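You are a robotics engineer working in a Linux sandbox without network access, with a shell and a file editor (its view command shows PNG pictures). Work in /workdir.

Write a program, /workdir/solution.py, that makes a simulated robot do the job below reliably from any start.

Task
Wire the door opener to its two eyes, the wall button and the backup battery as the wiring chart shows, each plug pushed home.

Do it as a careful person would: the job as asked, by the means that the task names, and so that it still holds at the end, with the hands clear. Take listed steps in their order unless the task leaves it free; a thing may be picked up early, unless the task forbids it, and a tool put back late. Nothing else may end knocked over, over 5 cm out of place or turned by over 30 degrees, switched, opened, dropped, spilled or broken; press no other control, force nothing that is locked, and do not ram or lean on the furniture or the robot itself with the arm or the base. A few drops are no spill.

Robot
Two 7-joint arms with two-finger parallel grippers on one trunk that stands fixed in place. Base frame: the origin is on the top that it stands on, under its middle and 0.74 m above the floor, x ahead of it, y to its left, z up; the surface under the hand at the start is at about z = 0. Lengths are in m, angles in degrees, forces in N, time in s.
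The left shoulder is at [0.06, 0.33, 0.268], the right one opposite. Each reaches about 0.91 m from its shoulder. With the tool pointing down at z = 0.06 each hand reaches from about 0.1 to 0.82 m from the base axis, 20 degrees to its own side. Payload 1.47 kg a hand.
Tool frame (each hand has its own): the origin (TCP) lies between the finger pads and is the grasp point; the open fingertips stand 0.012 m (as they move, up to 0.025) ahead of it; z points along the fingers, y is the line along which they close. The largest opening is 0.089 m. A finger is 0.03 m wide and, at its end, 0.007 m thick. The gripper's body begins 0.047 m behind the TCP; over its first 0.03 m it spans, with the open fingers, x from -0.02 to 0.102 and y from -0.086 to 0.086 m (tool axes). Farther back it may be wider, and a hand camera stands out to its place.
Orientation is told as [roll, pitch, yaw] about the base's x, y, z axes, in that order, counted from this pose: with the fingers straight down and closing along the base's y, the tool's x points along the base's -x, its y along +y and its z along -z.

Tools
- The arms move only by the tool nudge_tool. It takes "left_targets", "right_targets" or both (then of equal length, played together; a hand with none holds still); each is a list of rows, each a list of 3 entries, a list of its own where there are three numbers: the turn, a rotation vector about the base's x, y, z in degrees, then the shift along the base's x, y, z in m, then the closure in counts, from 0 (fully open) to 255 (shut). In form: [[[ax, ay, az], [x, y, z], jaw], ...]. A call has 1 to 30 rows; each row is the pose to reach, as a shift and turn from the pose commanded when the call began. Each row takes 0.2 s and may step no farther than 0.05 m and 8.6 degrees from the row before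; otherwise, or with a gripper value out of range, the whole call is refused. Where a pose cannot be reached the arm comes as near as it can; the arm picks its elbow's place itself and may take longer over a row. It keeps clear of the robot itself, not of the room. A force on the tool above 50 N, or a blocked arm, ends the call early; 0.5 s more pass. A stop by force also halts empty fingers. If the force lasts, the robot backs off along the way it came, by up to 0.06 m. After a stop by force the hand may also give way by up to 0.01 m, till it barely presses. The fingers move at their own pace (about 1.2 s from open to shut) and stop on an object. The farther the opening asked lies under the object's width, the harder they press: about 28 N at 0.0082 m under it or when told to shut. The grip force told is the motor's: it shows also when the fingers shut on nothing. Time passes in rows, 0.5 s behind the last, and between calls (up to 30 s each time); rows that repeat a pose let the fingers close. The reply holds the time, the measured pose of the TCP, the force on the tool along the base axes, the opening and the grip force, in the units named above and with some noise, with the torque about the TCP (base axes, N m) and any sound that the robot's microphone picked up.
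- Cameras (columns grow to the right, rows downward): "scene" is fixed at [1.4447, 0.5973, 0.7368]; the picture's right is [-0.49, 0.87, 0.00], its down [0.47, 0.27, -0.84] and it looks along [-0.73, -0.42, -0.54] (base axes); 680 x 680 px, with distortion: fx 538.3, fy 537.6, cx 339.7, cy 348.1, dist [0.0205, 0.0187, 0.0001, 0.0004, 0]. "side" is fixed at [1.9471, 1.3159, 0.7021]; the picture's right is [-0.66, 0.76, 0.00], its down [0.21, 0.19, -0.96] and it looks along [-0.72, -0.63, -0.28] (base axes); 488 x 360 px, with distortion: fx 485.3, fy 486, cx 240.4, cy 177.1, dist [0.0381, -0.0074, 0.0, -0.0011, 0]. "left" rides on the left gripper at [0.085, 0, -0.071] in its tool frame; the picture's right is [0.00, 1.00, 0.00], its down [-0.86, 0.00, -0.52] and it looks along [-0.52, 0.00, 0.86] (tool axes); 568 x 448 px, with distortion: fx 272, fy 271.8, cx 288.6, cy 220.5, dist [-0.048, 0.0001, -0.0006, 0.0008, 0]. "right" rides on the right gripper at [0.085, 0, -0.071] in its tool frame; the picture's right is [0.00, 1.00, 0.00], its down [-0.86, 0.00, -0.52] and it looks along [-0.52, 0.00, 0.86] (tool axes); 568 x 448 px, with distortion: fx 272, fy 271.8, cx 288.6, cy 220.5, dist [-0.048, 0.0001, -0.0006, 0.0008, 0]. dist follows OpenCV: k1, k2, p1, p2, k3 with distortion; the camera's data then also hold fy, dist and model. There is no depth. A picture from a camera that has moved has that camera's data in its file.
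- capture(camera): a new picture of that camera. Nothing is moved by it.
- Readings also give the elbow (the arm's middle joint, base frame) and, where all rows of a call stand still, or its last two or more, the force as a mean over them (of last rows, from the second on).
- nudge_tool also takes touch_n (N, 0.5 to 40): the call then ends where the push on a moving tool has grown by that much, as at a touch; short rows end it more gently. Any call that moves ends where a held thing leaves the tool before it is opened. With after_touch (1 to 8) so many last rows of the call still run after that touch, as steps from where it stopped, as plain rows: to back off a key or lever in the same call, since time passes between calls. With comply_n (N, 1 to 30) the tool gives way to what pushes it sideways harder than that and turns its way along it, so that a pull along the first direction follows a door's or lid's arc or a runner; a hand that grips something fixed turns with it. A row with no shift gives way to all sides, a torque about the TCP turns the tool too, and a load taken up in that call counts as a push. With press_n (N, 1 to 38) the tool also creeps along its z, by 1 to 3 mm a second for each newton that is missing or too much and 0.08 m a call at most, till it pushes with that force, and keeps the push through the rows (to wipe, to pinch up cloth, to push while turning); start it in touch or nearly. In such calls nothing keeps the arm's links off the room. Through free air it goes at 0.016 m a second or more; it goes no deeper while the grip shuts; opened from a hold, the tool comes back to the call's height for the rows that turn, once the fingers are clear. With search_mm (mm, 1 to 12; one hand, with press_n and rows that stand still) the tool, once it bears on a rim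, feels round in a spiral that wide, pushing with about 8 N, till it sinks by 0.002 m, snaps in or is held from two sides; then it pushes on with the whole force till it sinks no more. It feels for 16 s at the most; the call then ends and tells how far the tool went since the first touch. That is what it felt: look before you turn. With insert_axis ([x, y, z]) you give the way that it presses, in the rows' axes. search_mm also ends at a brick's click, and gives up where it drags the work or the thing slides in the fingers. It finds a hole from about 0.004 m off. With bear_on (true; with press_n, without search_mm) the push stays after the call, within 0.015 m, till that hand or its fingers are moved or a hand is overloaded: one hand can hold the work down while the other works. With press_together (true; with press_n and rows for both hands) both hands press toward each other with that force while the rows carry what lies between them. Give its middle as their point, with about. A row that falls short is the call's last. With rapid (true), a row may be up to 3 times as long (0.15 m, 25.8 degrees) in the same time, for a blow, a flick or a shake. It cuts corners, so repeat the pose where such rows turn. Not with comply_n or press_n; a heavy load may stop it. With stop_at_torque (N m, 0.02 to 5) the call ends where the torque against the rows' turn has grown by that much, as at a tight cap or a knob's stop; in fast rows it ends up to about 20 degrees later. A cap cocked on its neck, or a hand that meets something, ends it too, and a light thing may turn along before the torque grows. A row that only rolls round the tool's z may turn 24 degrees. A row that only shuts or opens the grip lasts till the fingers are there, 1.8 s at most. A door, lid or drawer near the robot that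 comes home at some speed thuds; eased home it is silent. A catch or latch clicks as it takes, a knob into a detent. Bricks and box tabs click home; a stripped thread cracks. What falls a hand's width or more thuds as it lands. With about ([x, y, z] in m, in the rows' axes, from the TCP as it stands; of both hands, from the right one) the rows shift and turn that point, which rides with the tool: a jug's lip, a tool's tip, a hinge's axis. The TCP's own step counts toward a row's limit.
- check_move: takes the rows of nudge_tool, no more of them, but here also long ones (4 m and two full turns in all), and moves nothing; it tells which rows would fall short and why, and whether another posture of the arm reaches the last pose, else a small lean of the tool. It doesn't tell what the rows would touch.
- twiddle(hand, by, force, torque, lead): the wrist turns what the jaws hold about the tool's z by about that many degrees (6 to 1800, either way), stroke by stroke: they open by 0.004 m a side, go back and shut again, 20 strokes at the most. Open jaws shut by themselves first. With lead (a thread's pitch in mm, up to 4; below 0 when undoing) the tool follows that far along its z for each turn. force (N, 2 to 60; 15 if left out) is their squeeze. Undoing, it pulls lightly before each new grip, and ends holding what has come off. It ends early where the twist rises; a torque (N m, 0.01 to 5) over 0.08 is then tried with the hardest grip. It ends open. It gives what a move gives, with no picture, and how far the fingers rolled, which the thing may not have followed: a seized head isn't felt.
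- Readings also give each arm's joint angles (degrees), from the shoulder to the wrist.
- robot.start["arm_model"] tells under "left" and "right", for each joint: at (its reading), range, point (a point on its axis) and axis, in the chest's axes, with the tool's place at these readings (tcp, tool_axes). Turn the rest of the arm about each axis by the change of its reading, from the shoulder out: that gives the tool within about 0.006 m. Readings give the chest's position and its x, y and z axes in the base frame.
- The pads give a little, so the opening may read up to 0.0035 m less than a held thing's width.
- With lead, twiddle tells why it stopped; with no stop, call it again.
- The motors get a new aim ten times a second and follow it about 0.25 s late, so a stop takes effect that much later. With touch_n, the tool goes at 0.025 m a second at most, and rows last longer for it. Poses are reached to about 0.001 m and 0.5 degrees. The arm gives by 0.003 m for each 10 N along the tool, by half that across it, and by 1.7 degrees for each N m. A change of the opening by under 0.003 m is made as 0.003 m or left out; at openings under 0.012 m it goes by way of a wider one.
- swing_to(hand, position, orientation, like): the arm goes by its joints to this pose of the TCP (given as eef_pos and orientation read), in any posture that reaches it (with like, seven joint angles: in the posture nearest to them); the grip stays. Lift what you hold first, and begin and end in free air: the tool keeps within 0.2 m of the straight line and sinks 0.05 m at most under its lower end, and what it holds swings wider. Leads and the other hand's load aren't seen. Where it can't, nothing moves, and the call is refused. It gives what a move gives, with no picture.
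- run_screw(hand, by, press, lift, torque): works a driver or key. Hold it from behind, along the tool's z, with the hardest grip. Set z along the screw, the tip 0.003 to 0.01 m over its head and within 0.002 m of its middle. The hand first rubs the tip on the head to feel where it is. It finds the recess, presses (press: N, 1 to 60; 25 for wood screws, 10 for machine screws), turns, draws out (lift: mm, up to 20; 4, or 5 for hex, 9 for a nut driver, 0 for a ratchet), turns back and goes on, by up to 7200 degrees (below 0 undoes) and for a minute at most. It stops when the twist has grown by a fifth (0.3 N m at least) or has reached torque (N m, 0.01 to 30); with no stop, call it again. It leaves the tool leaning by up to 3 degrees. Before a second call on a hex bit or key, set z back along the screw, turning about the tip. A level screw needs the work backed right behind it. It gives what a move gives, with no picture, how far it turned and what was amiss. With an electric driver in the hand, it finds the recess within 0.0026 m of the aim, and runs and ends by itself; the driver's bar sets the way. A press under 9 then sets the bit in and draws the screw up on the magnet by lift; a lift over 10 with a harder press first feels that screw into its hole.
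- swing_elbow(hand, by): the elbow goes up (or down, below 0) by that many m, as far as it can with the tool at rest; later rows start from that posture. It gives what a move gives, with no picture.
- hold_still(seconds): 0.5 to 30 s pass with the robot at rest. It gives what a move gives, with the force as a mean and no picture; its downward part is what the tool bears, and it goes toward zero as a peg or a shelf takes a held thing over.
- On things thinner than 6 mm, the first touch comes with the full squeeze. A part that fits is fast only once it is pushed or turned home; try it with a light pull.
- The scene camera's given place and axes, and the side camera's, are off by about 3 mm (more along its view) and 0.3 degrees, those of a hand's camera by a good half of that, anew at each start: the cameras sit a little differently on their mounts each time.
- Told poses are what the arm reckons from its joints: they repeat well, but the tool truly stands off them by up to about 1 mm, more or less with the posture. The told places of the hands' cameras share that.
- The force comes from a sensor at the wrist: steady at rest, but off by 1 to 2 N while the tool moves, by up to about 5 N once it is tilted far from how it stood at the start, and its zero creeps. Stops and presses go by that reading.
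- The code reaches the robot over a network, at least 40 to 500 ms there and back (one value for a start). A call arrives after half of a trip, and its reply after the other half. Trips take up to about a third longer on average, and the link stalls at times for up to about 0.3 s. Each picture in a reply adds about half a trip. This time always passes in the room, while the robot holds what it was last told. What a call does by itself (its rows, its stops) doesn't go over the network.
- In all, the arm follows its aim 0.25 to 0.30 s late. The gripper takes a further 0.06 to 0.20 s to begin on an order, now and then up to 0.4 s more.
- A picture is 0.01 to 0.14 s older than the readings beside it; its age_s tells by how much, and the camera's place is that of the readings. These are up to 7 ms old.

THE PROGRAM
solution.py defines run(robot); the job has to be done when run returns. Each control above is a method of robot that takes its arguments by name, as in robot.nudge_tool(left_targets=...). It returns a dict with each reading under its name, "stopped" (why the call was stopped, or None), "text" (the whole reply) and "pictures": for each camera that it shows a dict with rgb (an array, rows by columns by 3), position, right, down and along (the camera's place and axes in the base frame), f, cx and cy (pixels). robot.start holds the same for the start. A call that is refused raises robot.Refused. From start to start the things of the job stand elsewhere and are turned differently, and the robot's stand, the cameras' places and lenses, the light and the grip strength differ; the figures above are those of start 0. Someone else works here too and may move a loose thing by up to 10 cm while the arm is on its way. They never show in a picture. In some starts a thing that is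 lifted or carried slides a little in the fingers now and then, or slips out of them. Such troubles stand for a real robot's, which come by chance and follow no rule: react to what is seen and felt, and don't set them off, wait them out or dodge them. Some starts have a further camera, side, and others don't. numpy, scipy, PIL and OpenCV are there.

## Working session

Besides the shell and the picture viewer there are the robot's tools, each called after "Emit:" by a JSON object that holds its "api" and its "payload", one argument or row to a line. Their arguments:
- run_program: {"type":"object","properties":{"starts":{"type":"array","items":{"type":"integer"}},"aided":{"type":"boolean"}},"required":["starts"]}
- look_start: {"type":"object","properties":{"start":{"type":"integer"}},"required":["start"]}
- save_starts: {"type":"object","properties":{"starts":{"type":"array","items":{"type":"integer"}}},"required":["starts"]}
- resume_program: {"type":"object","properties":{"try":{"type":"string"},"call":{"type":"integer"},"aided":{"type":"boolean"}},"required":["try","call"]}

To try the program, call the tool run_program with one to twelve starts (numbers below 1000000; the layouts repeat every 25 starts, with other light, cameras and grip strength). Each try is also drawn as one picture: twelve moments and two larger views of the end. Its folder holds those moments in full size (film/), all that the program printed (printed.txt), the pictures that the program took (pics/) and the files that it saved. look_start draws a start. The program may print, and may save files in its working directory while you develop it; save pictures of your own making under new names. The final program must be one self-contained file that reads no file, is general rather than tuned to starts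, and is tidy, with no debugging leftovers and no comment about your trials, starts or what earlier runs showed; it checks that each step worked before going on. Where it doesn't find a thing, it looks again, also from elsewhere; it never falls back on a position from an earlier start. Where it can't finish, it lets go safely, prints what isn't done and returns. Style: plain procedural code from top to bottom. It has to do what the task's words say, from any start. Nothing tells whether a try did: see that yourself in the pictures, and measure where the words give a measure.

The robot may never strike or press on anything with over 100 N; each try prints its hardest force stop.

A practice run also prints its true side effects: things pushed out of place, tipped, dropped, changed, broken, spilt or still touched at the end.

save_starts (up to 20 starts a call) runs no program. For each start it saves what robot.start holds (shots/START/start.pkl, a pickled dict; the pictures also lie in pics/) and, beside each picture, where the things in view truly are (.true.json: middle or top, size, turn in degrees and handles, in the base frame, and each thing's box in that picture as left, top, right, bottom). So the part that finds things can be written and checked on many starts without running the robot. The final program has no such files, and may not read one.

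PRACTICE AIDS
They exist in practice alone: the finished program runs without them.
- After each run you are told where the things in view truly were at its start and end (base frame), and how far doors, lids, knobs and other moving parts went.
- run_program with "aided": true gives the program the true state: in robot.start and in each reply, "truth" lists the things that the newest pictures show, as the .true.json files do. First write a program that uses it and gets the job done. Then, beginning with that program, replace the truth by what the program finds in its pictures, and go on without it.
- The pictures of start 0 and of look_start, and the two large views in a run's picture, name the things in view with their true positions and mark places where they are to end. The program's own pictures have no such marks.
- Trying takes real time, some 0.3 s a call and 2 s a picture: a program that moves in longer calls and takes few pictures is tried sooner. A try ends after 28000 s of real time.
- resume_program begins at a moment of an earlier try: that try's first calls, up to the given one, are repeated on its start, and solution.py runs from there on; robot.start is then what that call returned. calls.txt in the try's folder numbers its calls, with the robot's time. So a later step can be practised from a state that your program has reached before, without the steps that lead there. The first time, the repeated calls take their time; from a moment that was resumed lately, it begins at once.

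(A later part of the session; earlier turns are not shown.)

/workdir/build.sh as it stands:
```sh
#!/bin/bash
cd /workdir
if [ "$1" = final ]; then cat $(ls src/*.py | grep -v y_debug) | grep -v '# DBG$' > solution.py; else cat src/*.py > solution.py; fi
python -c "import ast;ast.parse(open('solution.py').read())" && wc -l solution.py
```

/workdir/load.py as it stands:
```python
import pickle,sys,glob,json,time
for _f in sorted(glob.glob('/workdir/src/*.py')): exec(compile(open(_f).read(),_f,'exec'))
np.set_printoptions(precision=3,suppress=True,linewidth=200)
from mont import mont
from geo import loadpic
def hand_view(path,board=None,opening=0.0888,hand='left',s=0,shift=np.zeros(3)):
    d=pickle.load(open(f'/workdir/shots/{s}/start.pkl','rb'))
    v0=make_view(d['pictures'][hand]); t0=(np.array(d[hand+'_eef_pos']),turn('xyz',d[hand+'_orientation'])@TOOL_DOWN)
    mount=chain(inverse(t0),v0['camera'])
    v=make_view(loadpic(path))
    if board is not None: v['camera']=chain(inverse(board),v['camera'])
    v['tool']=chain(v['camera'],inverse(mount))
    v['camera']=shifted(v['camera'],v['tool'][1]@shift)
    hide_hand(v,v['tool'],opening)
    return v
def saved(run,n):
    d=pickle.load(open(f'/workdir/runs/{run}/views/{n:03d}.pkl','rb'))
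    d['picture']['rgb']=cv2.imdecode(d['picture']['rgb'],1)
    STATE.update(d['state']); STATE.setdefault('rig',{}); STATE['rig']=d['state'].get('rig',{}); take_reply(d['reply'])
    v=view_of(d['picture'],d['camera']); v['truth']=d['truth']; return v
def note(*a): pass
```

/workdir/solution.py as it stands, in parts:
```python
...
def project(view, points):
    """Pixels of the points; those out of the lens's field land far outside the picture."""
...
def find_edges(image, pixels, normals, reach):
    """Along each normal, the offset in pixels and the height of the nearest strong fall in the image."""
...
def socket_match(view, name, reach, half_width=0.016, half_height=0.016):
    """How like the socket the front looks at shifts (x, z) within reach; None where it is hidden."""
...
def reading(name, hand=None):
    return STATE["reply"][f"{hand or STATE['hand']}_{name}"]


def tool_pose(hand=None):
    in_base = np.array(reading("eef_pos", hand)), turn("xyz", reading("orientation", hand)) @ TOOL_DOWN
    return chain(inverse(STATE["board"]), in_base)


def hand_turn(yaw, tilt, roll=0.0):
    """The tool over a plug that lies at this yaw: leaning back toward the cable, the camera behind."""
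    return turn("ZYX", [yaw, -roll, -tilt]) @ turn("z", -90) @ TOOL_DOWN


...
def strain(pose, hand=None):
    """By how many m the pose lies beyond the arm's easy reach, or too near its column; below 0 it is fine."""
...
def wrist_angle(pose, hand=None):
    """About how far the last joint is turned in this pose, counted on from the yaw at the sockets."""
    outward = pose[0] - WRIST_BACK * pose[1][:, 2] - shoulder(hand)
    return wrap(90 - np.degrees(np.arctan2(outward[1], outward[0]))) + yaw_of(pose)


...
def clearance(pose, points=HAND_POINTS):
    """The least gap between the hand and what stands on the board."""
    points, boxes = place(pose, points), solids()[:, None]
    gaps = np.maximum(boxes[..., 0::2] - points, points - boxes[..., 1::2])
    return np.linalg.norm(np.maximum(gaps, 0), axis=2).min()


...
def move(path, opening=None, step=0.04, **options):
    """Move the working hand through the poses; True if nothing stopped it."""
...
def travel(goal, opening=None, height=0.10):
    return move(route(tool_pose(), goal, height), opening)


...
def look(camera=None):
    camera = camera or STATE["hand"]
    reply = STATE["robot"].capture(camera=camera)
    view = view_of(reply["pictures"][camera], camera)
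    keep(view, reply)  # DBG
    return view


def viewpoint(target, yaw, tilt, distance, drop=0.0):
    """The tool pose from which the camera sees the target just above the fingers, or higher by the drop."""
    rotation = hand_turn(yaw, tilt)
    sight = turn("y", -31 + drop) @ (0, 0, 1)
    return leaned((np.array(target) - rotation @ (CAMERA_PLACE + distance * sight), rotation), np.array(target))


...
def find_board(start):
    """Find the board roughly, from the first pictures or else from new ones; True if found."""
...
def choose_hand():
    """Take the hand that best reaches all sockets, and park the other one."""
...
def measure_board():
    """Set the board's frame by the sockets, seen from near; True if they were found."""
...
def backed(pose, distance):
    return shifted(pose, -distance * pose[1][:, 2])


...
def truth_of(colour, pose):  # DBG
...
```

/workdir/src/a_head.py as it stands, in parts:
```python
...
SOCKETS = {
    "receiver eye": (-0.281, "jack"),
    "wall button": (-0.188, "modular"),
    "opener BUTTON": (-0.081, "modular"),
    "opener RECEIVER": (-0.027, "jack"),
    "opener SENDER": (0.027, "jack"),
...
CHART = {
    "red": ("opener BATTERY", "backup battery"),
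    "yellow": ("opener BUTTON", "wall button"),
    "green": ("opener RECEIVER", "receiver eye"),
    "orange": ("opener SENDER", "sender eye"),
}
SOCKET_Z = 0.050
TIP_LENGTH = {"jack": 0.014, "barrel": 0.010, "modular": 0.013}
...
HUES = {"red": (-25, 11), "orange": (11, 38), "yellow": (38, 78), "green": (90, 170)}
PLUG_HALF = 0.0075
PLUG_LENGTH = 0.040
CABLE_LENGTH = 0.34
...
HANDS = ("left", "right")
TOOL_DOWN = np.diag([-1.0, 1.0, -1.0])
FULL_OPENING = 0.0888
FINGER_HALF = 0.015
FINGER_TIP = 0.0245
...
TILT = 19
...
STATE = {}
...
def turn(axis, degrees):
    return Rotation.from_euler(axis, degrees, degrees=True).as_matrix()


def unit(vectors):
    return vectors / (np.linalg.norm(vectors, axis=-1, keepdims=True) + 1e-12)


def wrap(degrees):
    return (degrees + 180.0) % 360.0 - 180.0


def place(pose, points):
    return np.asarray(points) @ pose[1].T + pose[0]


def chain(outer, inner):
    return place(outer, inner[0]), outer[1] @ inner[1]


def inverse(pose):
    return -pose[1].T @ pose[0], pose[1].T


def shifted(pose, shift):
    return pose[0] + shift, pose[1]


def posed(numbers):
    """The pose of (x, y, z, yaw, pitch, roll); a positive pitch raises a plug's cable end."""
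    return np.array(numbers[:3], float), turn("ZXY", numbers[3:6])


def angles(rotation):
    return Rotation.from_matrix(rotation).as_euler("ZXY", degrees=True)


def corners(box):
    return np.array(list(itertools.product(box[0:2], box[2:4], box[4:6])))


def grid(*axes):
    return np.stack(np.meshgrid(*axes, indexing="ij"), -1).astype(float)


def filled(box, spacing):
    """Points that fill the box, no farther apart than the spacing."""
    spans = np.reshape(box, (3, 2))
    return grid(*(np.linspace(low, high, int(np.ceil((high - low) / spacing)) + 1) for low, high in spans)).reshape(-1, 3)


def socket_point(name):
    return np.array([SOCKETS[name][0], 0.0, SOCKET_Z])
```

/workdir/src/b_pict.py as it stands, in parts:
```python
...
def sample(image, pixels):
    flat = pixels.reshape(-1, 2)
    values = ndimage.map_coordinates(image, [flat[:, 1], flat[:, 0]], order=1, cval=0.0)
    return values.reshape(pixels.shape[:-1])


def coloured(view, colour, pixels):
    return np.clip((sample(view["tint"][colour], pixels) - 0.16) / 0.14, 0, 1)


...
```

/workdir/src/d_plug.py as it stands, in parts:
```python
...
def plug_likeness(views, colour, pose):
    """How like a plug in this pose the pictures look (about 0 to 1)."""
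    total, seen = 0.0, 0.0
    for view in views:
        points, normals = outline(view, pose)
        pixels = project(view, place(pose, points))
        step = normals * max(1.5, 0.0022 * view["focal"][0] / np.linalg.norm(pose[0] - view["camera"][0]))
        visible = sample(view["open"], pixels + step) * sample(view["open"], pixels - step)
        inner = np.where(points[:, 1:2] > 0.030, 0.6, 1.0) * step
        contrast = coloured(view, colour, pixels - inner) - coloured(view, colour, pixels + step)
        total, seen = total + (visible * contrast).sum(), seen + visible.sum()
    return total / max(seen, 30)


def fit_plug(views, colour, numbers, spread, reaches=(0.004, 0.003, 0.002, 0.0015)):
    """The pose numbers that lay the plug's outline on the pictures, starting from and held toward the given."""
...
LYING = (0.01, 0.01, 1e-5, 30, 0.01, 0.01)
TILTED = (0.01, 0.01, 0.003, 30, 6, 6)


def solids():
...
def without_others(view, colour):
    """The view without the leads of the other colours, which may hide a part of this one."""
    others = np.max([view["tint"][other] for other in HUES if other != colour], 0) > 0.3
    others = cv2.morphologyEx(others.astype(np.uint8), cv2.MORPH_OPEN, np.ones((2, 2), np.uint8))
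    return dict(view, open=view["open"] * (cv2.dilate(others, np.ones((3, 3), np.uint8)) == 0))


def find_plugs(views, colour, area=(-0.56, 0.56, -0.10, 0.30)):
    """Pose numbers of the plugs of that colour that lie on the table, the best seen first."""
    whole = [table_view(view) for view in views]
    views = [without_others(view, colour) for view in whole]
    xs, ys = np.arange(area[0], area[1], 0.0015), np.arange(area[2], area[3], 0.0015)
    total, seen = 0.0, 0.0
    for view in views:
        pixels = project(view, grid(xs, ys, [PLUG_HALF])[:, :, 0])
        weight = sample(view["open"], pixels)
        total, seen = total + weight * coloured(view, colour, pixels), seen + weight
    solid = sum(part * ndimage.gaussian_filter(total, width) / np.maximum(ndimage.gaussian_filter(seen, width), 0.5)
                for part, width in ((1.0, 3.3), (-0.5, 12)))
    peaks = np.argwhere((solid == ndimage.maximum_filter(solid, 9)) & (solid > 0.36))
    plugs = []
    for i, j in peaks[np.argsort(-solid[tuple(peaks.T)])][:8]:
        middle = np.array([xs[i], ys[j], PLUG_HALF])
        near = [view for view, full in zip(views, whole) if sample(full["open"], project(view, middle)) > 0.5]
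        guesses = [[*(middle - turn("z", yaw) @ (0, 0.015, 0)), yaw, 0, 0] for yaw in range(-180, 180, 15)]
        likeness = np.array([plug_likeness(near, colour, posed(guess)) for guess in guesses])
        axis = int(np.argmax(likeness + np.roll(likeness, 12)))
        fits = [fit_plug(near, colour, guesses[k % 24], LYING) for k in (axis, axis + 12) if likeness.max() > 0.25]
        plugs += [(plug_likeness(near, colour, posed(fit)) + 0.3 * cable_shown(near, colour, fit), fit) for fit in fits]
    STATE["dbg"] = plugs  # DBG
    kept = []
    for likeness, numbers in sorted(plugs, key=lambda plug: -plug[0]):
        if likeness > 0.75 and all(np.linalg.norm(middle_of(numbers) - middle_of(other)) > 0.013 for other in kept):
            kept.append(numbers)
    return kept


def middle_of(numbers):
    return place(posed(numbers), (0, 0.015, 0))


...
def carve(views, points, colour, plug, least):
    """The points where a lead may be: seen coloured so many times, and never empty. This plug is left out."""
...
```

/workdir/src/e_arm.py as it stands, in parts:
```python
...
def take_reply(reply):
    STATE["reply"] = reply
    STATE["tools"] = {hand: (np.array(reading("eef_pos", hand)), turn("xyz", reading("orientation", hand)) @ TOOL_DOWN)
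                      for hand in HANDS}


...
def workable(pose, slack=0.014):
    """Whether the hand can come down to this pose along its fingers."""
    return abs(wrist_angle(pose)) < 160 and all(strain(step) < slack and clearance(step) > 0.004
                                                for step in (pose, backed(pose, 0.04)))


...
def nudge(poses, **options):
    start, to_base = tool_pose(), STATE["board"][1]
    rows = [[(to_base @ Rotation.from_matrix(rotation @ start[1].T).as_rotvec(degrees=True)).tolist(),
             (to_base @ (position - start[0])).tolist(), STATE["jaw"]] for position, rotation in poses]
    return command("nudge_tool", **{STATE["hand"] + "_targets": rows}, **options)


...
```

View /workdir/v/a.png

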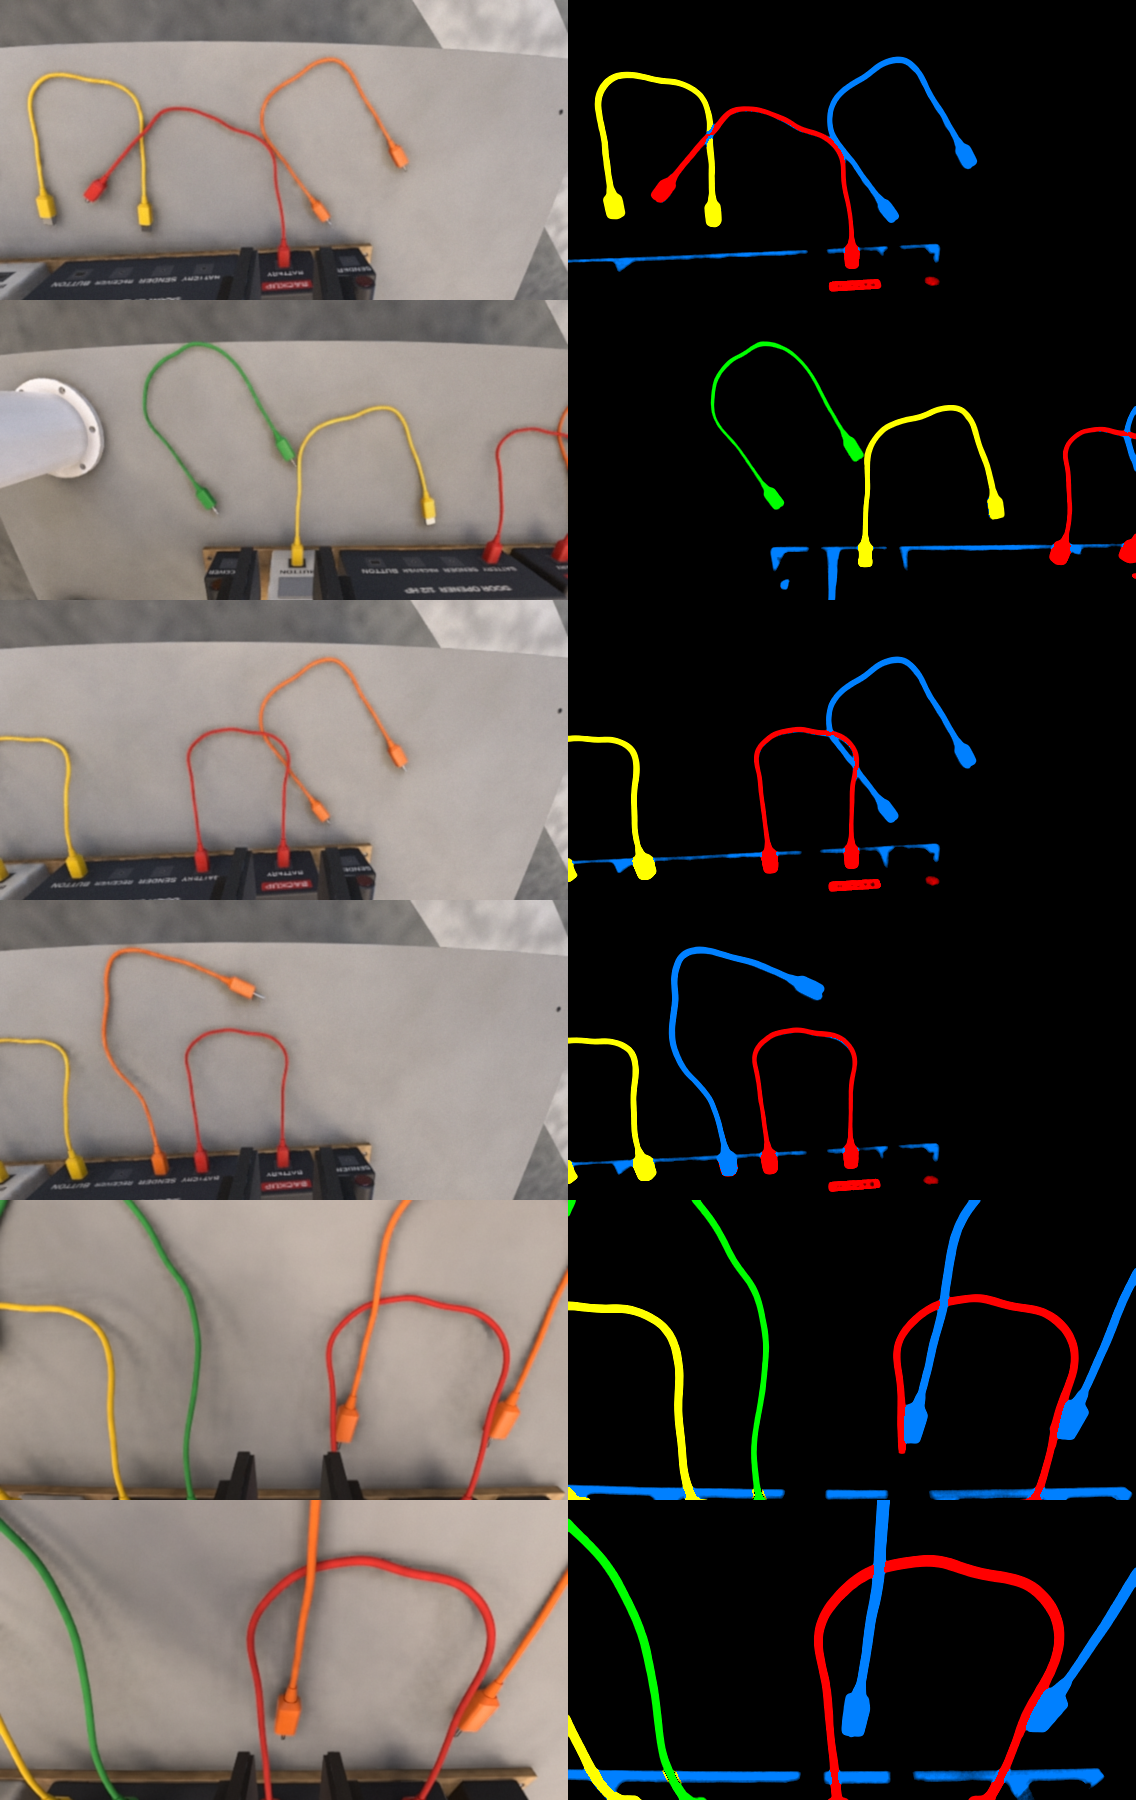

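```bash
cd /workdir && python - <<'E'
def sub(f,a,b):
    s=open(f).read(); assert s.count(a)==1,(f,a,s.count(a)); open(f,'w').write(s.replace(a,b))
sub('src/d_plug.py','''        inner = np.where(points[:, 1:2] > 0.030, 0.6, 1.0) * step
        contrast = coloured(view, colour, pixels - inner) - coloured(view, colour, pixels + step)
''','''        inner = sample(view["tint"][colour], pixels - np.where(points[:, 1:2] > 0.030, 0.6, 1.0) * step)
        outer = sample(view["tint"][colour], pixels + step)
        strong = max(0.4, np.quantile(inner, 0.7))
        contrast = (np.clip(inner / strong - 0.3, 0, 0.3) - np.clip(outer / strong - 0.4, 0, 0.3)) / 0.3
''')
E
python t16.py 007_start2 007_start0 006_start9 006_start13
```

```text
007_start2 survey [3] r1.30 r1.30 FALSE:red0.76[134. 227.   7.  93.] o1.30 o1.30 y1.28 y1.30
007_start2 study [4, 5, 6] r1.21 r1.22 o1.25 o1.24 y1.30
007_start2 survey [10] r1.30 o1.30 o1.29 y1.29 y1.30
007_start2 study [11, 12, 13] r1.22 o1.30 o1.27 y1.30 y1.10 g1.20
007_start2 survey [17] o0.76 y1.29 y1.18 g1.30 g1.30
007_start2 study [18, 19, 20] MISS:orange[226.  81.   8.][586. 300.] MISS:orange[95. 78.  8.][510. 285.] y1.27 y1.22 g1.23 g1.30
007_start2 survey [24] o1.10 y1.27 g1.30 g1.30
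007_start2 study [25, 26, 27] MISS:orange[226.  81.   8.][445. 320.] MISS:orange[95. 78.  8.][361. 297.] y1.25 g1.22
007_start2 survey [31] o1.00 g1.30 g1.30
007_start2 study [32, 33, 34] g1.27 g1.27
007_start2 survey [38] o1.03 g1.05
007_start2 survey [42] o1.11 g1.05 FALSE:green0.76[-157.  186.    7.  142.]
007_start2 survey [46] MISS:orange[95. 78.  8.][494. 201.] g1.04 FALSE:green0.76[-156.  186.    7.  141.]
007_start2 survey [50] o1.30 o1.28
007_start2 study [51, 52, 53] FALSE:red0.79[ 224.   97.    7. -185.] o1.27 o1.20
007_start2 survey [57] o1.29
007_start2 study [58, 59, 60] o1.22
007_start2 survey [61] o1.29
007_start2 study [62, 63, 64] o1.20
007_start2 survey [65] o1.30
007_start2 study [66, 67, 68] o1.21
007_start2 study [39, 40, 41] g1.24
007_start2 study [43, 44, 45] g1.25
007_start0 survey [3] r1.30 r1.30 o1.26 o1.25 FALSE:orange0.76[ 205.  124.    7. -152.] y1.23 y1.29
007_start0 study [4, 5, 6] r1.21 r1.25 o1.10 y1.17 y1.08 g0.97
007_start0 survey [10] r1.21 o1.26 o1.26 FALSE:orange0.90[ 166.  153.    7. -132.] FALSE:orange0.77[ 205.  123.    7. -152.] y1.24 y1.29
007_start0 study [11, 12, 13] r1.26 y1.23 y1.25 g1.28 g1.29
007_start0 survey [17] y1.30 y1.26 g1.30 g1.30
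007_start0 study [18, 19, 20] y1.23 y1.20 g1.30 g1.30
007_start0 survey [24] y1.27 FALSE:yellow0.83[-189.  150.    7. -174.] g1.30 g1.30
007_start0 study [25, 26, 27] o1.12 y1.22 MISS:green[-203.  145.    8.][-184.  -74.]
007_start0 survey [31] g1.30 g1.30
007_start0 study [32, 33, 34] MISS:orange[245.  58.   8.][506. 349.] g1.27 g1.27
007_start0 survey [35] g1.30 g1.30
007_start0 study [36, 37, 38] MISS:orange[245.  58.   8.][509. 349.] g1.27 g1.27
007_start0 survey [39] g1.30 g1.30
007_start0 study [40, 41, 42] MISS:orange[245.  58.   8.][508. 347.] g1.27 g1.27
007_start0 survey [43] g1.30 g1.30
007_start0 study [44, 45, 46] MISS:orange[245.  58.   8.][508. 347.] g1.27 g1.27
007_start0 survey [47] FALSE:red0.84[ 206.  125.    7. -199.] FALSE:red0.79[ 189.  155.    7. -165.] o1.26 o1.25 FALSE:orange0.78[201. 130.   7.  41.] FALSE:orange0.77[ 191.  120.    7. -134.]
007_start0 study [48, 49, 50] o1.23 o1.22
007_start0 survey [54] o1.22
007_start0 study [55, 56, 57] o1.25
```

```bash
cd /workdir && python - <<'E'
def sub(f,a,b):
    s=open(f).read(); assert s.count(a)==1,(f,a,s.count(a)); open(f,'w').write(s.replace(a,b))
sub('src/d_plug.py','def find_plugs(views, colour, area=(-0.56, 0.56, -0.10, 0.30)):','def find_plugs(views, colour, least=0.92, area=(-0.56, 0.56, -0.10, 0.30)):')
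sub('src/d_plug.py','if likeness > 0.75 and all(','if likeness > least and all(')
sub('src/d_plug.py','''TILTED = (0.01, 0.01, 0.003, 30, 6, 6)
''','''TILTED = (0.01, 0.01, 0.003, 30, 6, 6)
IN_SOCKET = (0.001, 0.01, 1e-5, 0.01, 0.01, 10)
''')
E
cat > src/g_pick.py <<'E'


# ---------------------------------------------------------------- picking a plug up and laying it down

def hand_over(plug, spin=0.0, tilt=TILT, roll=0.0, aside=0.0, opening=OPENING):
    """The tool's pose with the open fingers round the plug and their lowest corner level with its underside."""
    yaw, pitch, _ = angles(plug[1])
    rotation = hand_turn(yaw + spin, tilt - pitch * np.cos(np.radians(spin)), roll)
    tips = corners((-FINGER_HALF, FINGER_HALF, -opening / 2 - 0.0065, opening / 2 + 0.0065, 0, 0)) @ rotation.T
    middle = place(plug, (aside, 0.0168 if abs(spin) < 90 else 0.013, 0))
    level = max(0.0, middle[2] - PLUG_HALF - 0.002)
    return np.append(middle[:2], level - tips[:, 2].min()) - FINGER_TIP * rotation[:, 2], rotation


def grasp_options():
    """Ways to take a plug, the plainest first: cost, whether the plug can go straight to its socket, and form."""
    options = []
    for back, spin, tilt, roll, aside in itertools.product((0, 180), (0, 12, -12, 24, -24), (TILT, 26, 33, 8, 0, -15),
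                                                           (0, 8, -8, 16, -16, 26, -26), (0, 0.003, -0.003)):
        direct = not back and abs(spin) <= 12 and TILT <= tilt <= 26 and abs(roll) <= 8
        cost = abs(spin) / 12 + abs(roll) / 5 + 150 * abs(aside) + (abs(tilt - TILT) / 7 if direct else 5 + abs(tilt) / 15)
        opening = OPENING + 0.030 * abs(np.sin(np.radians(spin))) + 0.015 * abs(np.sin(np.radians(roll)))
        options.append((cost, direct, (back + spin, tilt, roll, aside, opening)))
    return sorted(options, key=lambda option: option[0])


GRASPS = grasp_options()


def best_grasp(plug, clutter, misses):
    """The cheapest grasp that the arm can make: direct, pose and opening. After misses it varies its choice."""
    chance = np.random.default_rng(misses)
    best_cost, best = np.inf, None
    for cost, direct, form in GRASPS:
        if cost > best_cost:
            break
        pose, opening = hand_over(plug, *form), form[4]
        x, y, z = place(inverse(pose), clutter).T
        along = (np.abs(x) < FINGER_HALF + 0.001) & (z < FINGER_TIP)
        between = (along & (np.abs(y) < opening / 2 - 0.001)).sum()
        under = (along & (np.abs(y) < opening / 2 + np.where(z > 0.012, 0.008, 0.014))).sum() - between
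        cost += 200 * max(strain(pose), 0) + 0.1 * under + 0.05 * between + min(misses, 4) * chance.random()
        if cost < best_cost and workable(pose):
            best_cost, best = cost, (direct and between < 12, pose, opening)
            STATE["dbg"] = (round(cost, 1), best[0], np.round(form, 3).tolist(), int(under), int(between))  # DBG
    note("grasp", len(clutter), best and STATE["dbg"])  # DBG
    return best


def study(colour, numbers):
    """Look at a plug from near, from three sides. Gives its pose and the clutter round it, or None if it is gone."""
    target = middle_of(numbers)
    yaws = sorted(np.arange(-150, 151, 10), key=lambda yaw: abs(wrap(yaw - numbers[3])) + 0.5 * abs(yaw))

    def poses(yaw):
        sides = ((-0.045, 0, 0.22, 0), (0.045, 0, 0.22, 0), (0.0, 16, 0.185, 2))
        return [viewpoint(target + turn("z", yaw) @ (aside, 0, 0), yaw, tilt, distance, drop)
                for aside, tilt, distance, drop in sides]

    def usable(yaw):
        return all(abs(wrist_angle(pose)) < 150 and clearance(pose) > 0.012 for pose in poses(yaw))

    views = []
    for pose in poses(next(filter(usable, yaws), 0)):
        travel(pose, 0.03, 0.085)
        views.append(look())
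    area = (target[0] - 0.04, target[0] + 0.04, target[1] - 0.04, target[1] + 0.04)
    found = find_plugs(views, colour, 0.85, area) or find_plugs(views[2:], colour, 0.85, area)
    if not found:
        return None
    flat = min(found, key=lambda other: np.linalg.norm(middle_of(other) - target))
    tilted = fit_plug(views, colour, flat, TILTED)
    lies_flat = middle_of(tilted)[2] < PLUG_HALF + 0.0035 and abs(tilted[4]) < 7
    note("study", colour, flat, tilted, lies_flat)  # DBG
    plug = posed(flat if lies_flat else tilted * (1, 1, 1, 1, 1, 0))
    room = filled((-0.045, 0.045, -0.030, 0.070, 0.002, 0.060), 0.002)
    return plug, carve(views, place((plug[0] * (1, 1, 0), turn("z", flat[3])), room), colour, plug, 2)


def holds_plug():
    return 0.0125 < reading("gripper_width") < 0.0185


def lower_to(pose):
    """Come down along the fingers till they barely clear what they touch; gives how far above the pose that was."""
    if move([backed(pose, 0.012)], touch_n=4):
        move([backed(pose, -0.004)], step=0.002, touch_n=3)
    early = (tool_pose()[0] - pose[0])[2]
    note("touch", early * 1e3)  # DBG
    if STATE["reply"]["stopped"]:
        move([backed(tool_pose(), 0.0012)])
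    return early


def let_go(opening=OPENING):
    move([tool_pose()], opening)
    move([backed(tool_pose(), 0.035)])


def close_on(plug):
    """Shut the fingers. Gives the plug's pose in the tool frame, or None if they hold no plug."""
    move([tool_pose()], 0.0)
    if not holds_plug():
        return None
    grip = chain(inverse(tool_pose()), plug)
    lengthwise = unit(grip[1][:, 1] * (1, 0, 1))
    across = np.array([0.0, np.sign(grip[1][1, 0]), 0.0])
    middle = place(grip, (0, 0.015, 0)) * (1, 0, 1)
    return middle - 0.015 * lengthwise, np.stack([across, lengthwise, np.cross(across, lengthwise)], 1)


def take_plug(colour, plug, pose, opening):
    """Take the plug, if it still lies there. Gives its pose in the tool frame, or None with the hand lifted clear."""
    if not travel(backed(pose, 0.04), opening, 0.07):
        return None
    view = without_others(look(), colour)
    numbers = np.append(plug[0], angles(plug[1]))
    again = fit_plug([view], colour, numbers, LYING)
    likeness = plug_likeness([view], colour, posed(again))
    note("again", (again - numbers)[:2] * 1e3, (again - numbers)[3], likeness)  # DBG
    if likeness < 0.4 or np.linalg.norm(middle_of(again) - middle_of(numbers)) > 0.004:
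        return None
    grip = close_on(plug) if lower_to(pose) < 0.008 else None
    if grip is None:
        let_go(opening)
    return grip


def held_view(grip):
    """A new picture of the held plug, in the frame of the plug as it should lie in the fingers."""
    view = look()
    frame = chain(view["tool"], grip)
    return view, dict(view, camera=chain(inverse(frame), view["camera"]), open=np.ones_like(view["open"]))


def held_ends(view, colour):
    """Rows of the held plug's front and rear edge in the picture, counted from where they should be."""
    ends = grid([-0.0045, -0.0035, 0.0035, 0.0045], [0], [0])[:, 0, 0]
    rows = []
    for points, way in ((ends + (0, 0.0, 0.0068), 1), (ends * 1.35 + (0, 0.026, -0.0070), -1)):
        offsets, falls = find_edges(view["tint"][colour], project(view, points), np.tile([0.0, way], (4, 1)), 9)
        rows.append(way * np.median(offsets) if np.median(falls) > 0.012 else np.nan)
    return np.array(rows)


def sits_true(view, colour):
    """Whether the held plug sits where it should in the fingers, with no other lead beside it."""
    front, rear = held_ends(view, colour)
    gap = project(view, filled((-0.005, 0.005, -0.004, 0.010, 0.009, 0.025), 0.002))
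    strangers = max(coloured(view, other, gap).mean() for other in HUES if other != colour)
    note("held", front, rear, strangers, reading("gripper_width"), truth_of(colour, chain(tool_pose(), STATE["grip"])))  # DBG
    return abs(front - 1) < 4 and not abs(front - rear - 1.5) > 4 and reading("gripper_width") < 0.0156


def loop_of(colour):
    """Points on the table over which the lead will hang once both its plugs are home."""
    left, right = sorted(SOCKETS[name][0] for name in CHART[colour])
    far = PLUG_LENGTH + (CABLE_LENGTH + 0.02 - right + left) / 2
    bends = [(left, 0.0), (left, far - 0.02), (left + 0.02, far), (right - 0.02, far), (right, far - 0.02), (right, 0.0)]
    return np.vstack([np.linspace(first, last, 30) for first, last in zip(bends, bends[1:])])


def room_at(numbers, obstacles):
    """The gap between the fingers' place at each of the lying plugs and the nearest obstacle."""
    numbers = np.reshape(numbers, (-1, 6))
    back = np.stack([-np.sin(np.radians(numbers[:, 3])), np.cos(np.radians(numbers[:, 3]))], 1)
    points = numbers[:, None, :2] + back[:, None] * [[0.006], [0.020], [0.034]]
    return cKDTree(np.vstack([obstacles[:, :2], (9.0, 9.0)])).query(points)[0].min(1)


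def free_spot(colour, plug, grip, views):
    """The tool's pose that lays the held plug on a clear spot nearby, from where it can go straight to a socket."""
    clutter = carve(views, filled((-0.34, 0.34, 0.01, 0.26, 0.003, 0.051), 0.003), colour, plug, 1)
    clutter = clutter[np.linalg.norm(clutter - place(plug, (0, 0.03, 0)), axis=1) > 0.016]
    earlier = itertools.takewhile(lambda other: other != colour, CHART)
    obstacles = np.vstack([clutter[:, :2], *(loop_of(other) for other in earlier if free_sockets(other))])
    spots = grid(np.arange(-0.28, 0.281, 0.008), np.arange(0.05, 0.195, 0.008), [PLUG_HALF],
                 (0, 20, -20, 45, -45, 65, -65), [0], [0]).reshape(-1, 6)
    now = chain(tool_pose(), grip)
    costs = (12 * np.linalg.norm(spots[:, :2] - now[0][:2], axis=1) + np.abs(spots[:, 3]) / 80 + 3 * spots[:, 1]
             + 250 * np.maximum(0, 0.034 - room_at(spots, obstacles)))
    for name in set(CHART[colour]) & set(STATE["home"]):
        costs += 100 * np.maximum(0, np.linalg.norm(spots[:, :3] - socket_point(name), axis=1) - 0.28)
    for spot in spots[np.argsort(costs)]:
        pose = chain(posed(spot), inverse(grip))
        if workable(hand_over(posed(spot)), -0.004) and workable(pose):
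            note("spot", spot, room_at(spot, obstacles))  # DBG
            return pose
    return chain(plug, inverse(grip))


def lay_down(pose):
    if travel(backed(pose, 0.035), height=0.075) and holds_plug():
        lower_to(pose)
    let_go()
E
cat > src/h_plug.py <<'E'


# ---------------------------------------------------------------- pushing a plug home

def free_sockets(colour):
    return sorted((name for name in CHART[colour] if name not in STATE["home"]), key=lambda name: SOCKETS[name][0])


def seat_pose(name, grip):
    """The tool's pose at the socket; a round plug is rolled about its axis as far as the arm's reach asks."""
    rolls = sorted(range(-36, 37, 2), key=abs) if SOCKETS[name][1] != "modular" else [0]
    poses = [chain((socket_point(name), turn("y", roll)), inverse(grip)) for roll in rolls]
    return min(poses, key=lambda pose: max(0, strain(pose), strain(shifted(pose, (0, 0.05, 0)))))


def snapped():
    return "snap" in STATE["reply"]["text"]


def short_of(seat):
    return (tool_pose()[0] - seat[0])[1]


def push(seat, force):
    """Push the held plug toward its socket till it bears with this force; True if it snapped in."""
    start = tool_pose()
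    goal = np.array([start[0][0], seat[0][1] - 0.004 - 0.0009 * force, start[0][2]])
    ran_on = move([(goal, seat[1])], step=0.0025, touch_n=force)
    heard = snapped()
    if ran_on:
        move([shifted(tool_pose(), (tool_pose()[0] - goal) * (0, 1, 0))], step=0.004)
    note("pushed", force, (tool_pose()[0] - seat[0]) * 1e3, heard)  # DBG
    return heard


def press_home(seat, tip):
    """Push ever harder while the tip is in the socket; True once the plug snaps in."""
    return any(holds_plug() and short_of(seat) < tip - 0.002 and push(seat, force) for force in (16, 25, 33, 40))


def plug_in(colour, name, grip):
    """Carry the held plug to the socket and push it in; True if it went in."""
    seat, tip = seat_pose(name, grip), TIP_LENGTH[SOCKETS[name][1]]
    if not travel(shifted(seat, (0, tip + 0.028, 0))) or not holds_plug():
        return False
    view, in_hand = held_view(grip)
    if not sits_true(in_hand, colour):
        return False
    match = socket_match(dict(view, open=np.ones_like(view["open"])), name, 0.003, 0.008, 0.008)  # DBG
    if match is not None:  # DBG
        note("socket", (np.array(np.unravel_index(match.argmax(), match.shape)) - len(match) // 2) * 0.25, match.max())  # DBG
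    seat = shifted(seat, (0, 0, 0.0004))
    for gap in (0.016, 0.008, 0.003):
        move([shifted(seat, (0, tip + gap, 0))])
    note("aim", (tool_pose()[0] - seat[0]) * 1e3)  # DBG
    home = push(seat, 8)
    if not home and holds_plug() and short_of(seat) > tip - 0.0035:
        nudge([tool_pose()] * 3, press_n=20, search_mm=5, insert_axis=(-STATE["board"][1][:, 1]).tolist())
        home = snapped()
        note("searched", (tool_pose()[0] - seat[0]) * 1e3, home)  # DBG
    if home or press_home(seat, tip) or short_of(seat) < 0.006:
        return True
    move([shifted(tool_pose(), (0, tip + 0.015, 0))], step=0.004)
    return False


def stands_out(views, colour, name):
    """By how many m a plug stands out of the socket; None if no plug of that colour is seen there."""
    fits = [fit_plug(views, colour, [*(socket_point(name) + (0, out, 0)), 0, 0, roll], IN_SOCKET)
            for out in (0.0, 0.005, 0.010) for roll in (-25, 0, 25)]
    likeness = [plug_likeness(views, colour, posed(fit)) for fit in fits]
    note("stands", name, fits[np.argmax(likeness)], max(likeness))  # DBG
    return fits[np.argmax(likeness)][1] if max(likeness) > 0.6 else None


def press_again(colour, name, out):
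    """Take hold of a plug that stands out of its socket, and push it home."""
    lying = posed([0, 0, PLUG_HALF, 0, 0, 0])
    seat = seat_pose(name, chain(inverse(shifted(hand_over(lying), (0, 0.002, 0))), lying))
    pose = shifted(seat, (0, out, 0))
    if travel(backed(pose, 0.035), OPENING) and move([pose], touch_n=4):
        move([tool_pose()], 0.0)
        press_home(seat, out + 0.004)
    let_go()


def check_socket(colour, name, views):
    """Note whether the plug is home, after pressing it once more if it stands out."""
    out = stands_out(views, colour, name)
    if out is not None and out > 0.002:
        press_again(colour, name, out)
        out = stands_out([look()], colour, name)
    STATE["home"] = [other for other in STATE["home"] if other != name] + [name] * (out is not None)
    STATE["loose"][name] = out is not None and out > 0.002
E
cat > src/z_run.py <<'E'


# ---------------------------------------------------------------- the job

def handle(colour, numbers, name, views):
    """Take the plug. Push it home in the socket, if one is named and the grip is good; else lay it on a clear spot."""
    found = study(colour, numbers)
    grasp = found and best_grasp(*found, STATE["misses"])
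    grip = grasp and take_plug(colour, found[0], *grasp[1:])
    STATE["misses"] = 0 if grip else STATE["misses"] + 1
    if not grip:
        return
    STATE["grip"] = grip  # DBG
    if name and grasp[0] and sits_true(held_view(grip)[1], colour) and plug_in(colour, name, grip):
        let_go()
        check_socket(colour, name, [look()])
    elif holds_plug():
        lay_down(free_spot(colour, found[0], grip, views))
    else:
        let_go()


def survey(x):
    travel(viewpoint((x, 0.10, 0), 0, -8, 0.38, 8), OPENING)
    return look()


def plug_in_the_way(colour, views):
    """The colour and pose numbers of a plug of a later lead that this lead would hang over, or None."""
    later = list(CHART)[list(CHART).index(colour) + 1:]
    for other in later if len(later) > 1 else []:
        for numbers in find_plugs(views, other)[:len(free_sockets(other))]:
            if room_at(numbers, loop_of(colour))[0] < 0.027 and STATE["cleared"].count(other) < 3:
                return other, numbers
    return None


def next_step(colour):
    """Look over the table and do the next thing for this lead."""
    free = free_sockets(colour)
    side = np.sign(SOCKETS[free[0]][0])
    views = [survey(0.04 * side), survey(0.22 * side)]
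    plugs = find_plugs(views, colour)
    if len(plugs) < len(free):
        views.append(survey(-0.2 * side))
        plugs = find_plugs(views, colour)
    for view in views:
        plugs = plugs or find_plugs([view], colour, 0.72)
    plugs = sorted(plugs[:len(free)], key=lambda numbers: middle_of(numbers)[0])
    note("plugs", colour, *plugs)  # DBG
    blocker = plug_in_the_way(colour, views)
    if blocker:
        note("blocker", *blocker)  # DBG
        STATE["cleared"].append(blocker[0])
        handle(*blocker, None, views)
    elif len(plugs) == 1:
        handle(colour, plugs[0], min(free, key=lambda name: abs(SOCKETS[name][0])), views)
    elif plugs:
        merits = [abs(SOCKETS[name][0] - partner[0]) - 5 * max(0, strain(hand_over(posed(numbers))))
                  for numbers, name, partner in zip(plugs, free, plugs[::-1])]
        first = (int(np.argmax(merits)) + STATE["misses"] // 2) % 2
        handle(colour, plugs[first], free[first], views)


def check_all():
    """Look at all sockets from above."""
    for x in (-0.21, 0.0, 0.21):
        travel(viewpoint((x, 0.02, SOCKET_Z), 0, 0, 0.25, 4), FULL_OPENING)
        view = look()
        for colour, names in CHART.items():
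            for name in names:
                if abs(SOCKETS[name][0] - x) < 0.1:
                    check_socket(colour, name, [view])


def not_done():
    return [name for name in SOCKETS if name not in STATE["home"] or STATE["loose"][name]]


def run(robot):
    STATE.update(robot=robot, model=robot.start["arm_model"], board=posed(np.zeros(6)), hand=HANDS[0], jaw=0, rig={},
                 mount={hand: np.zeros(3) for hand in HANDS}, home=[], loose={}, cleared=[], misses=0)
    take_reply(robot.start)
    if not find_board(robot.start):
        print("Not done: the opener wasn't found, and nothing is wired.")
        return
    choose_hand()
    if not measure_board():
        print("Not done: the sockets weren't found, and nothing is wired.")
        return
    for _ in range(1):
        for colour in CHART:
            for _ in range(8):
                if free_sockets(colour):
                    next_step(colour)
        check_all()
        if not not_done():
            break
    survey(0.0)
    print("Not plugged home: " + ", ".join(not_done()) if not_done() else "All eight plugs are home.")
E
sed -i 's/^FULL_OPENING = 0.0888/FULL_OPENING, OPENING = 0.0888, 0.025/' src/a_head.py && ./build.sh && python -m pyflakes solution.py 2>&1 | head; cat > t18.py <<'E'
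exec(open('load.py').read())
vs=[saved('007_start2',n) for n in (3,10)]
vs=[saved('007_start2',3)]
STATE.update(cleared=[],misses=0,loose={})
t=time.time(); b=plug_in_the_way('red',vs); print(b,time.time()-t)
plug=posed(b[1]); t=time.time(); g=best_grasp(plug,np.zeros((0,3)),0); print(g,time.time()-t)
STATE['tools']['left']=chain(STATE['board'],g[1]); grip=chain(inverse(g[1]),plug)
note=print
t=time.time(); p=free_spot(b[0],plug,grip,vs); print(p,time.time()-t)
v=saved('007_start2',69)
for c,ns in CHART.items():
    for n in ns:
        t=time.time(); print(n,stands_out([v],c,n),time.time()-t)
E
python t18.py
```

```text
1180 solution.py
python3.13: No module named pyflakes
('orange', array([ 0.092,  0.067,  0.008, -4.857,  0.   , -0.   ])) 0.4586653709411621
(np.True_, (array([0.094, 0.092, 0.028]), array([[ 0.08 ,  0.996, -0.028],
       [ 0.942, -0.085, -0.324],
       [-0.326, -0.   , -0.946]])), np.float64(0.025)) 0.0014009475708007812
spot [0.112 0.05  0.007 0.    0.    0.   ] [0.031]
(array([0.112, 0.075, 0.028]), array([[-0.   ,  1.   , -0.   ],
       [ 0.946,  0.   , -0.326],
       [-0.326, -0.   , -0.946]])) 0.10973095893859863
stands opener BATTERY [ 0.082 -0.     0.05   0.    -0.    20.828] 0.7000211
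opener BATTERY -7.410328637137295e-05 0.055663108825683594
stands backup battery [ 0.189 -0.002  0.05  -0.    -0.    20.81 ] 0.89837193
backup battery -0.00214532353839465 0.05350613594055176
stands opener BUTTON [-0.082  0.001  0.05  -0.    -0.    32.732] 0.73136365
opener BUTTON 0.0012132047445419653 0.053619384765625
stands wall button [ -0.189  -0.001   0.05    0.     -0.    -20.797] 0.9791331
wall button -0.0010684206360813576 0.05379676818847656
stands opener RECEIVER [ -0.027  -0.002   0.05    0.     -0.    -25.396] 0.99777484
opener RECEIVER -0.002128574169068364 0.053672075271606445
stands receiver eye [ -0.281   0.      0.05    0.      0.    -25.   ] 0.0
receiver eye None 0.053688764572143555
stands opener SENDER [ 0.027 -0.001  0.05  -0.    -0.    31.38 ] 0.96600443
opener SENDER -0.001315591761430516 0.05342984199523926
stands sender eye [ 0.282  0.015  0.05  -0.     0.    21.319] 0.31243804
sender eye None 0.05366802215576172
```

Emit:
{"api": "run_program", "payload": {
  "starts": [0,2,13],
  "aided": true
}}

```text
start 0: the program ran to its end; ended at 399 s after 256 calls; force stops 0; side effects: none; picture: runs/008_start0/film.png
truly, at the start (base frame, m): orange lead middle [0.799, 0.341, 0.003]; orange plug middle [0.916, 0.291, 0.008], turned -144.0 degrees; orange plug middle [0.811, 0.213, 0.008], turned -144.0 degrees; red lead middle [0.557, 0.375, 0.004]; red plug middle [0.631, 0.272, 0.008], turned -175.0 degrees; red plug middle [0.501, 0.262, 0.008], turned -175.0 degrees; yellow lead middle [0.518, 0.336, 0.003]; yellow plug middle [0.568, 0.219, 0.008], turned 173.0 degrees; yellow plug middle [0.439, 0.235, 0.008], turned 173.0 degrees; green lead middle [0.251, 0.36, 0.003]; green plug middle [0.363, 0.3,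 0.008], turned -149.0 degrees; green plug middle [0.252, 0.233, 0.008], turned -149.0 degrees
truly, at the end (base frame, m): orange lead middle [0.72, 0.259, 0.032]; orange plug middle [0.846, 0.167, 0.05], turned -180.0 degrees; orange plug middle [0.593, 0.167, 0.05], turned 180.0 degrees; red lead middle [0.701, 0.274, 0.024]; red plug middle [0.754, 0.17, 0.05], turned 180.0 degrees; red plug middle [0.647, 0.17, 0.05], turned 180.0 degrees; yellow lead middle [0.432, 0.273, 0.024]; yellow plug middle [0.485, 0.168, 0.05], turned 180.0 degrees; yellow plug middle [0.378, 0.168, 0.05], turned -180.0 degrees; green lead middle [0.412, 0.259, 0.033]; green plug middle [0.539, 0.167, 0.05], turned -180.0 degrees; green plug middle [0.286, 0.167, 0.05], turned 180.0 degrees
All eight plugs are home.

start 2: the program ran to its end; ended at 350 s after 260 calls; force stops 0; side effects: none; picture: runs/008_start2/film.png
truly, at the start (base frame, m): orange lead middle [0.734, 0.346, 0.004]; orange plug middle [0.791, 0.237, 0.008], turned 175.0 degrees; orange plug middle [0.66, 0.235, 0.008], turned 174.0 degrees; red lead middle [0.656, 0.327, 0.003]; red plug middle [0.721, 0.22, 0.008], turned 180.0 degrees; red plug middle [0.591, 0.22, 0.008], turned -180.0 degrees; yellow lead middle [0.441, 0.378, 0.003]; yellow plug middle [0.541, 0.3, 0.008], turned -159.0 degrees; yellow plug middle [0.42, 0.252, 0.008], turned -159.0 degrees; green lead middle [0.248, 0.33, 0.003]; green plug middle [0.31, 0.219, 0.008], turned 178.0 degrees; green plug middle [0.18, 0.223, 0.008], turned 178.0 degrees
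truly, at the end (base frame, m): orange lead middle [0.72, 0.259, 0.032]; orange plug middle [0.846, 0.167, 0.05], turned -180.0 degrees; orange plug middle [0.593, 0.167, 0.05], turned 180.0 degrees; red lead middle [0.699, 0.274, 0.023]; red plug middle [0.754, 0.171, 0.049], turned -180.0 degrees; red plug middle [0.647, 0.17, 0.05], turned -180.0 degrees; yellow lead middle [0.431, 0.273, 0.024]; yellow plug middle [0.485, 0.168, 0.05], turned 180.0 degrees; yellow plug middle [0.378, 0.168, 0.05], turned -179.0 degrees; green lead middle [0.412, 0.259, 0.033]; green plug middle [0.539, 0.167, 0.05], turned -180.0 degrees; green plug middle [0.286, 0.168, 0.051], turned 180.0 degrees
All eight plugs are home.

start 13: the program ran to its end; ended at 682 s after 505 calls; force stops 2, the hardest at 71 N; side effects: none; picture: runs/008_start13/film.png
truly, at the start (base frame, m): orange lead middle [0.683, -0.104, 0.003]; orange plug middle [0.591, -0.192, 0.008], turned 103.0 degrees; orange plug middle [0.562, -0.065, 0.008], turned 103.0 degrees; red lead middle [0.595, -0.032, 0.004]; red plug middle [0.565, -0.154, 0.008], turned 135.0 degrees; red plug middle [0.473, -0.062, 0.008], turned 135.0 degrees; yellow lead middle [0.484, 0.127, 0.003]; yellow plug middle [0.472, 0.001, 0.008], turned 144.0 degrees; yellow plug middle [0.367, 0.078, 0.008], turned 144.0 degrees; green lead middle [0.231, 0.279, 0.003]; green plug middle [0.27, 0.158, 0.008], turned 167.0 degrees; green plug middle [0.143, 0.186, 0.008], turned 167.0 degrees
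truly, at the end (base frame, m): orange lead middle [0.592, -0.123, 0.034]; orange plug middle [0.617, -0.278, 0.05], turned 136.0 degrees; orange plug middle [0.438, -0.101, 0.05], turned 135.0 degrees; red lead middle [0.59, -0.098, 0.03]; red plug middle [0.556, -0.209, 0.053], turned 136.0 degrees; red plug middle [0.48, -0.133, 0.053], turned 137.0 degrees; yellow lead middle [0.38, 0.1, 0.083]; yellow plug middle [0.362, -0.022, 0.05], turned 138.0 degrees; yellow plug middle [0.287, 0.053, 0.05], turned 134.0 degrees; green lead middle [0.378, 0.094, 0.034]; green plug middle [0.402, -0.059, 0.051], turned 136.0 degrees; green plug middle [0.224, 0.12, 0.051], turned 134.0 degrees
Not plugged home: backup battery
```

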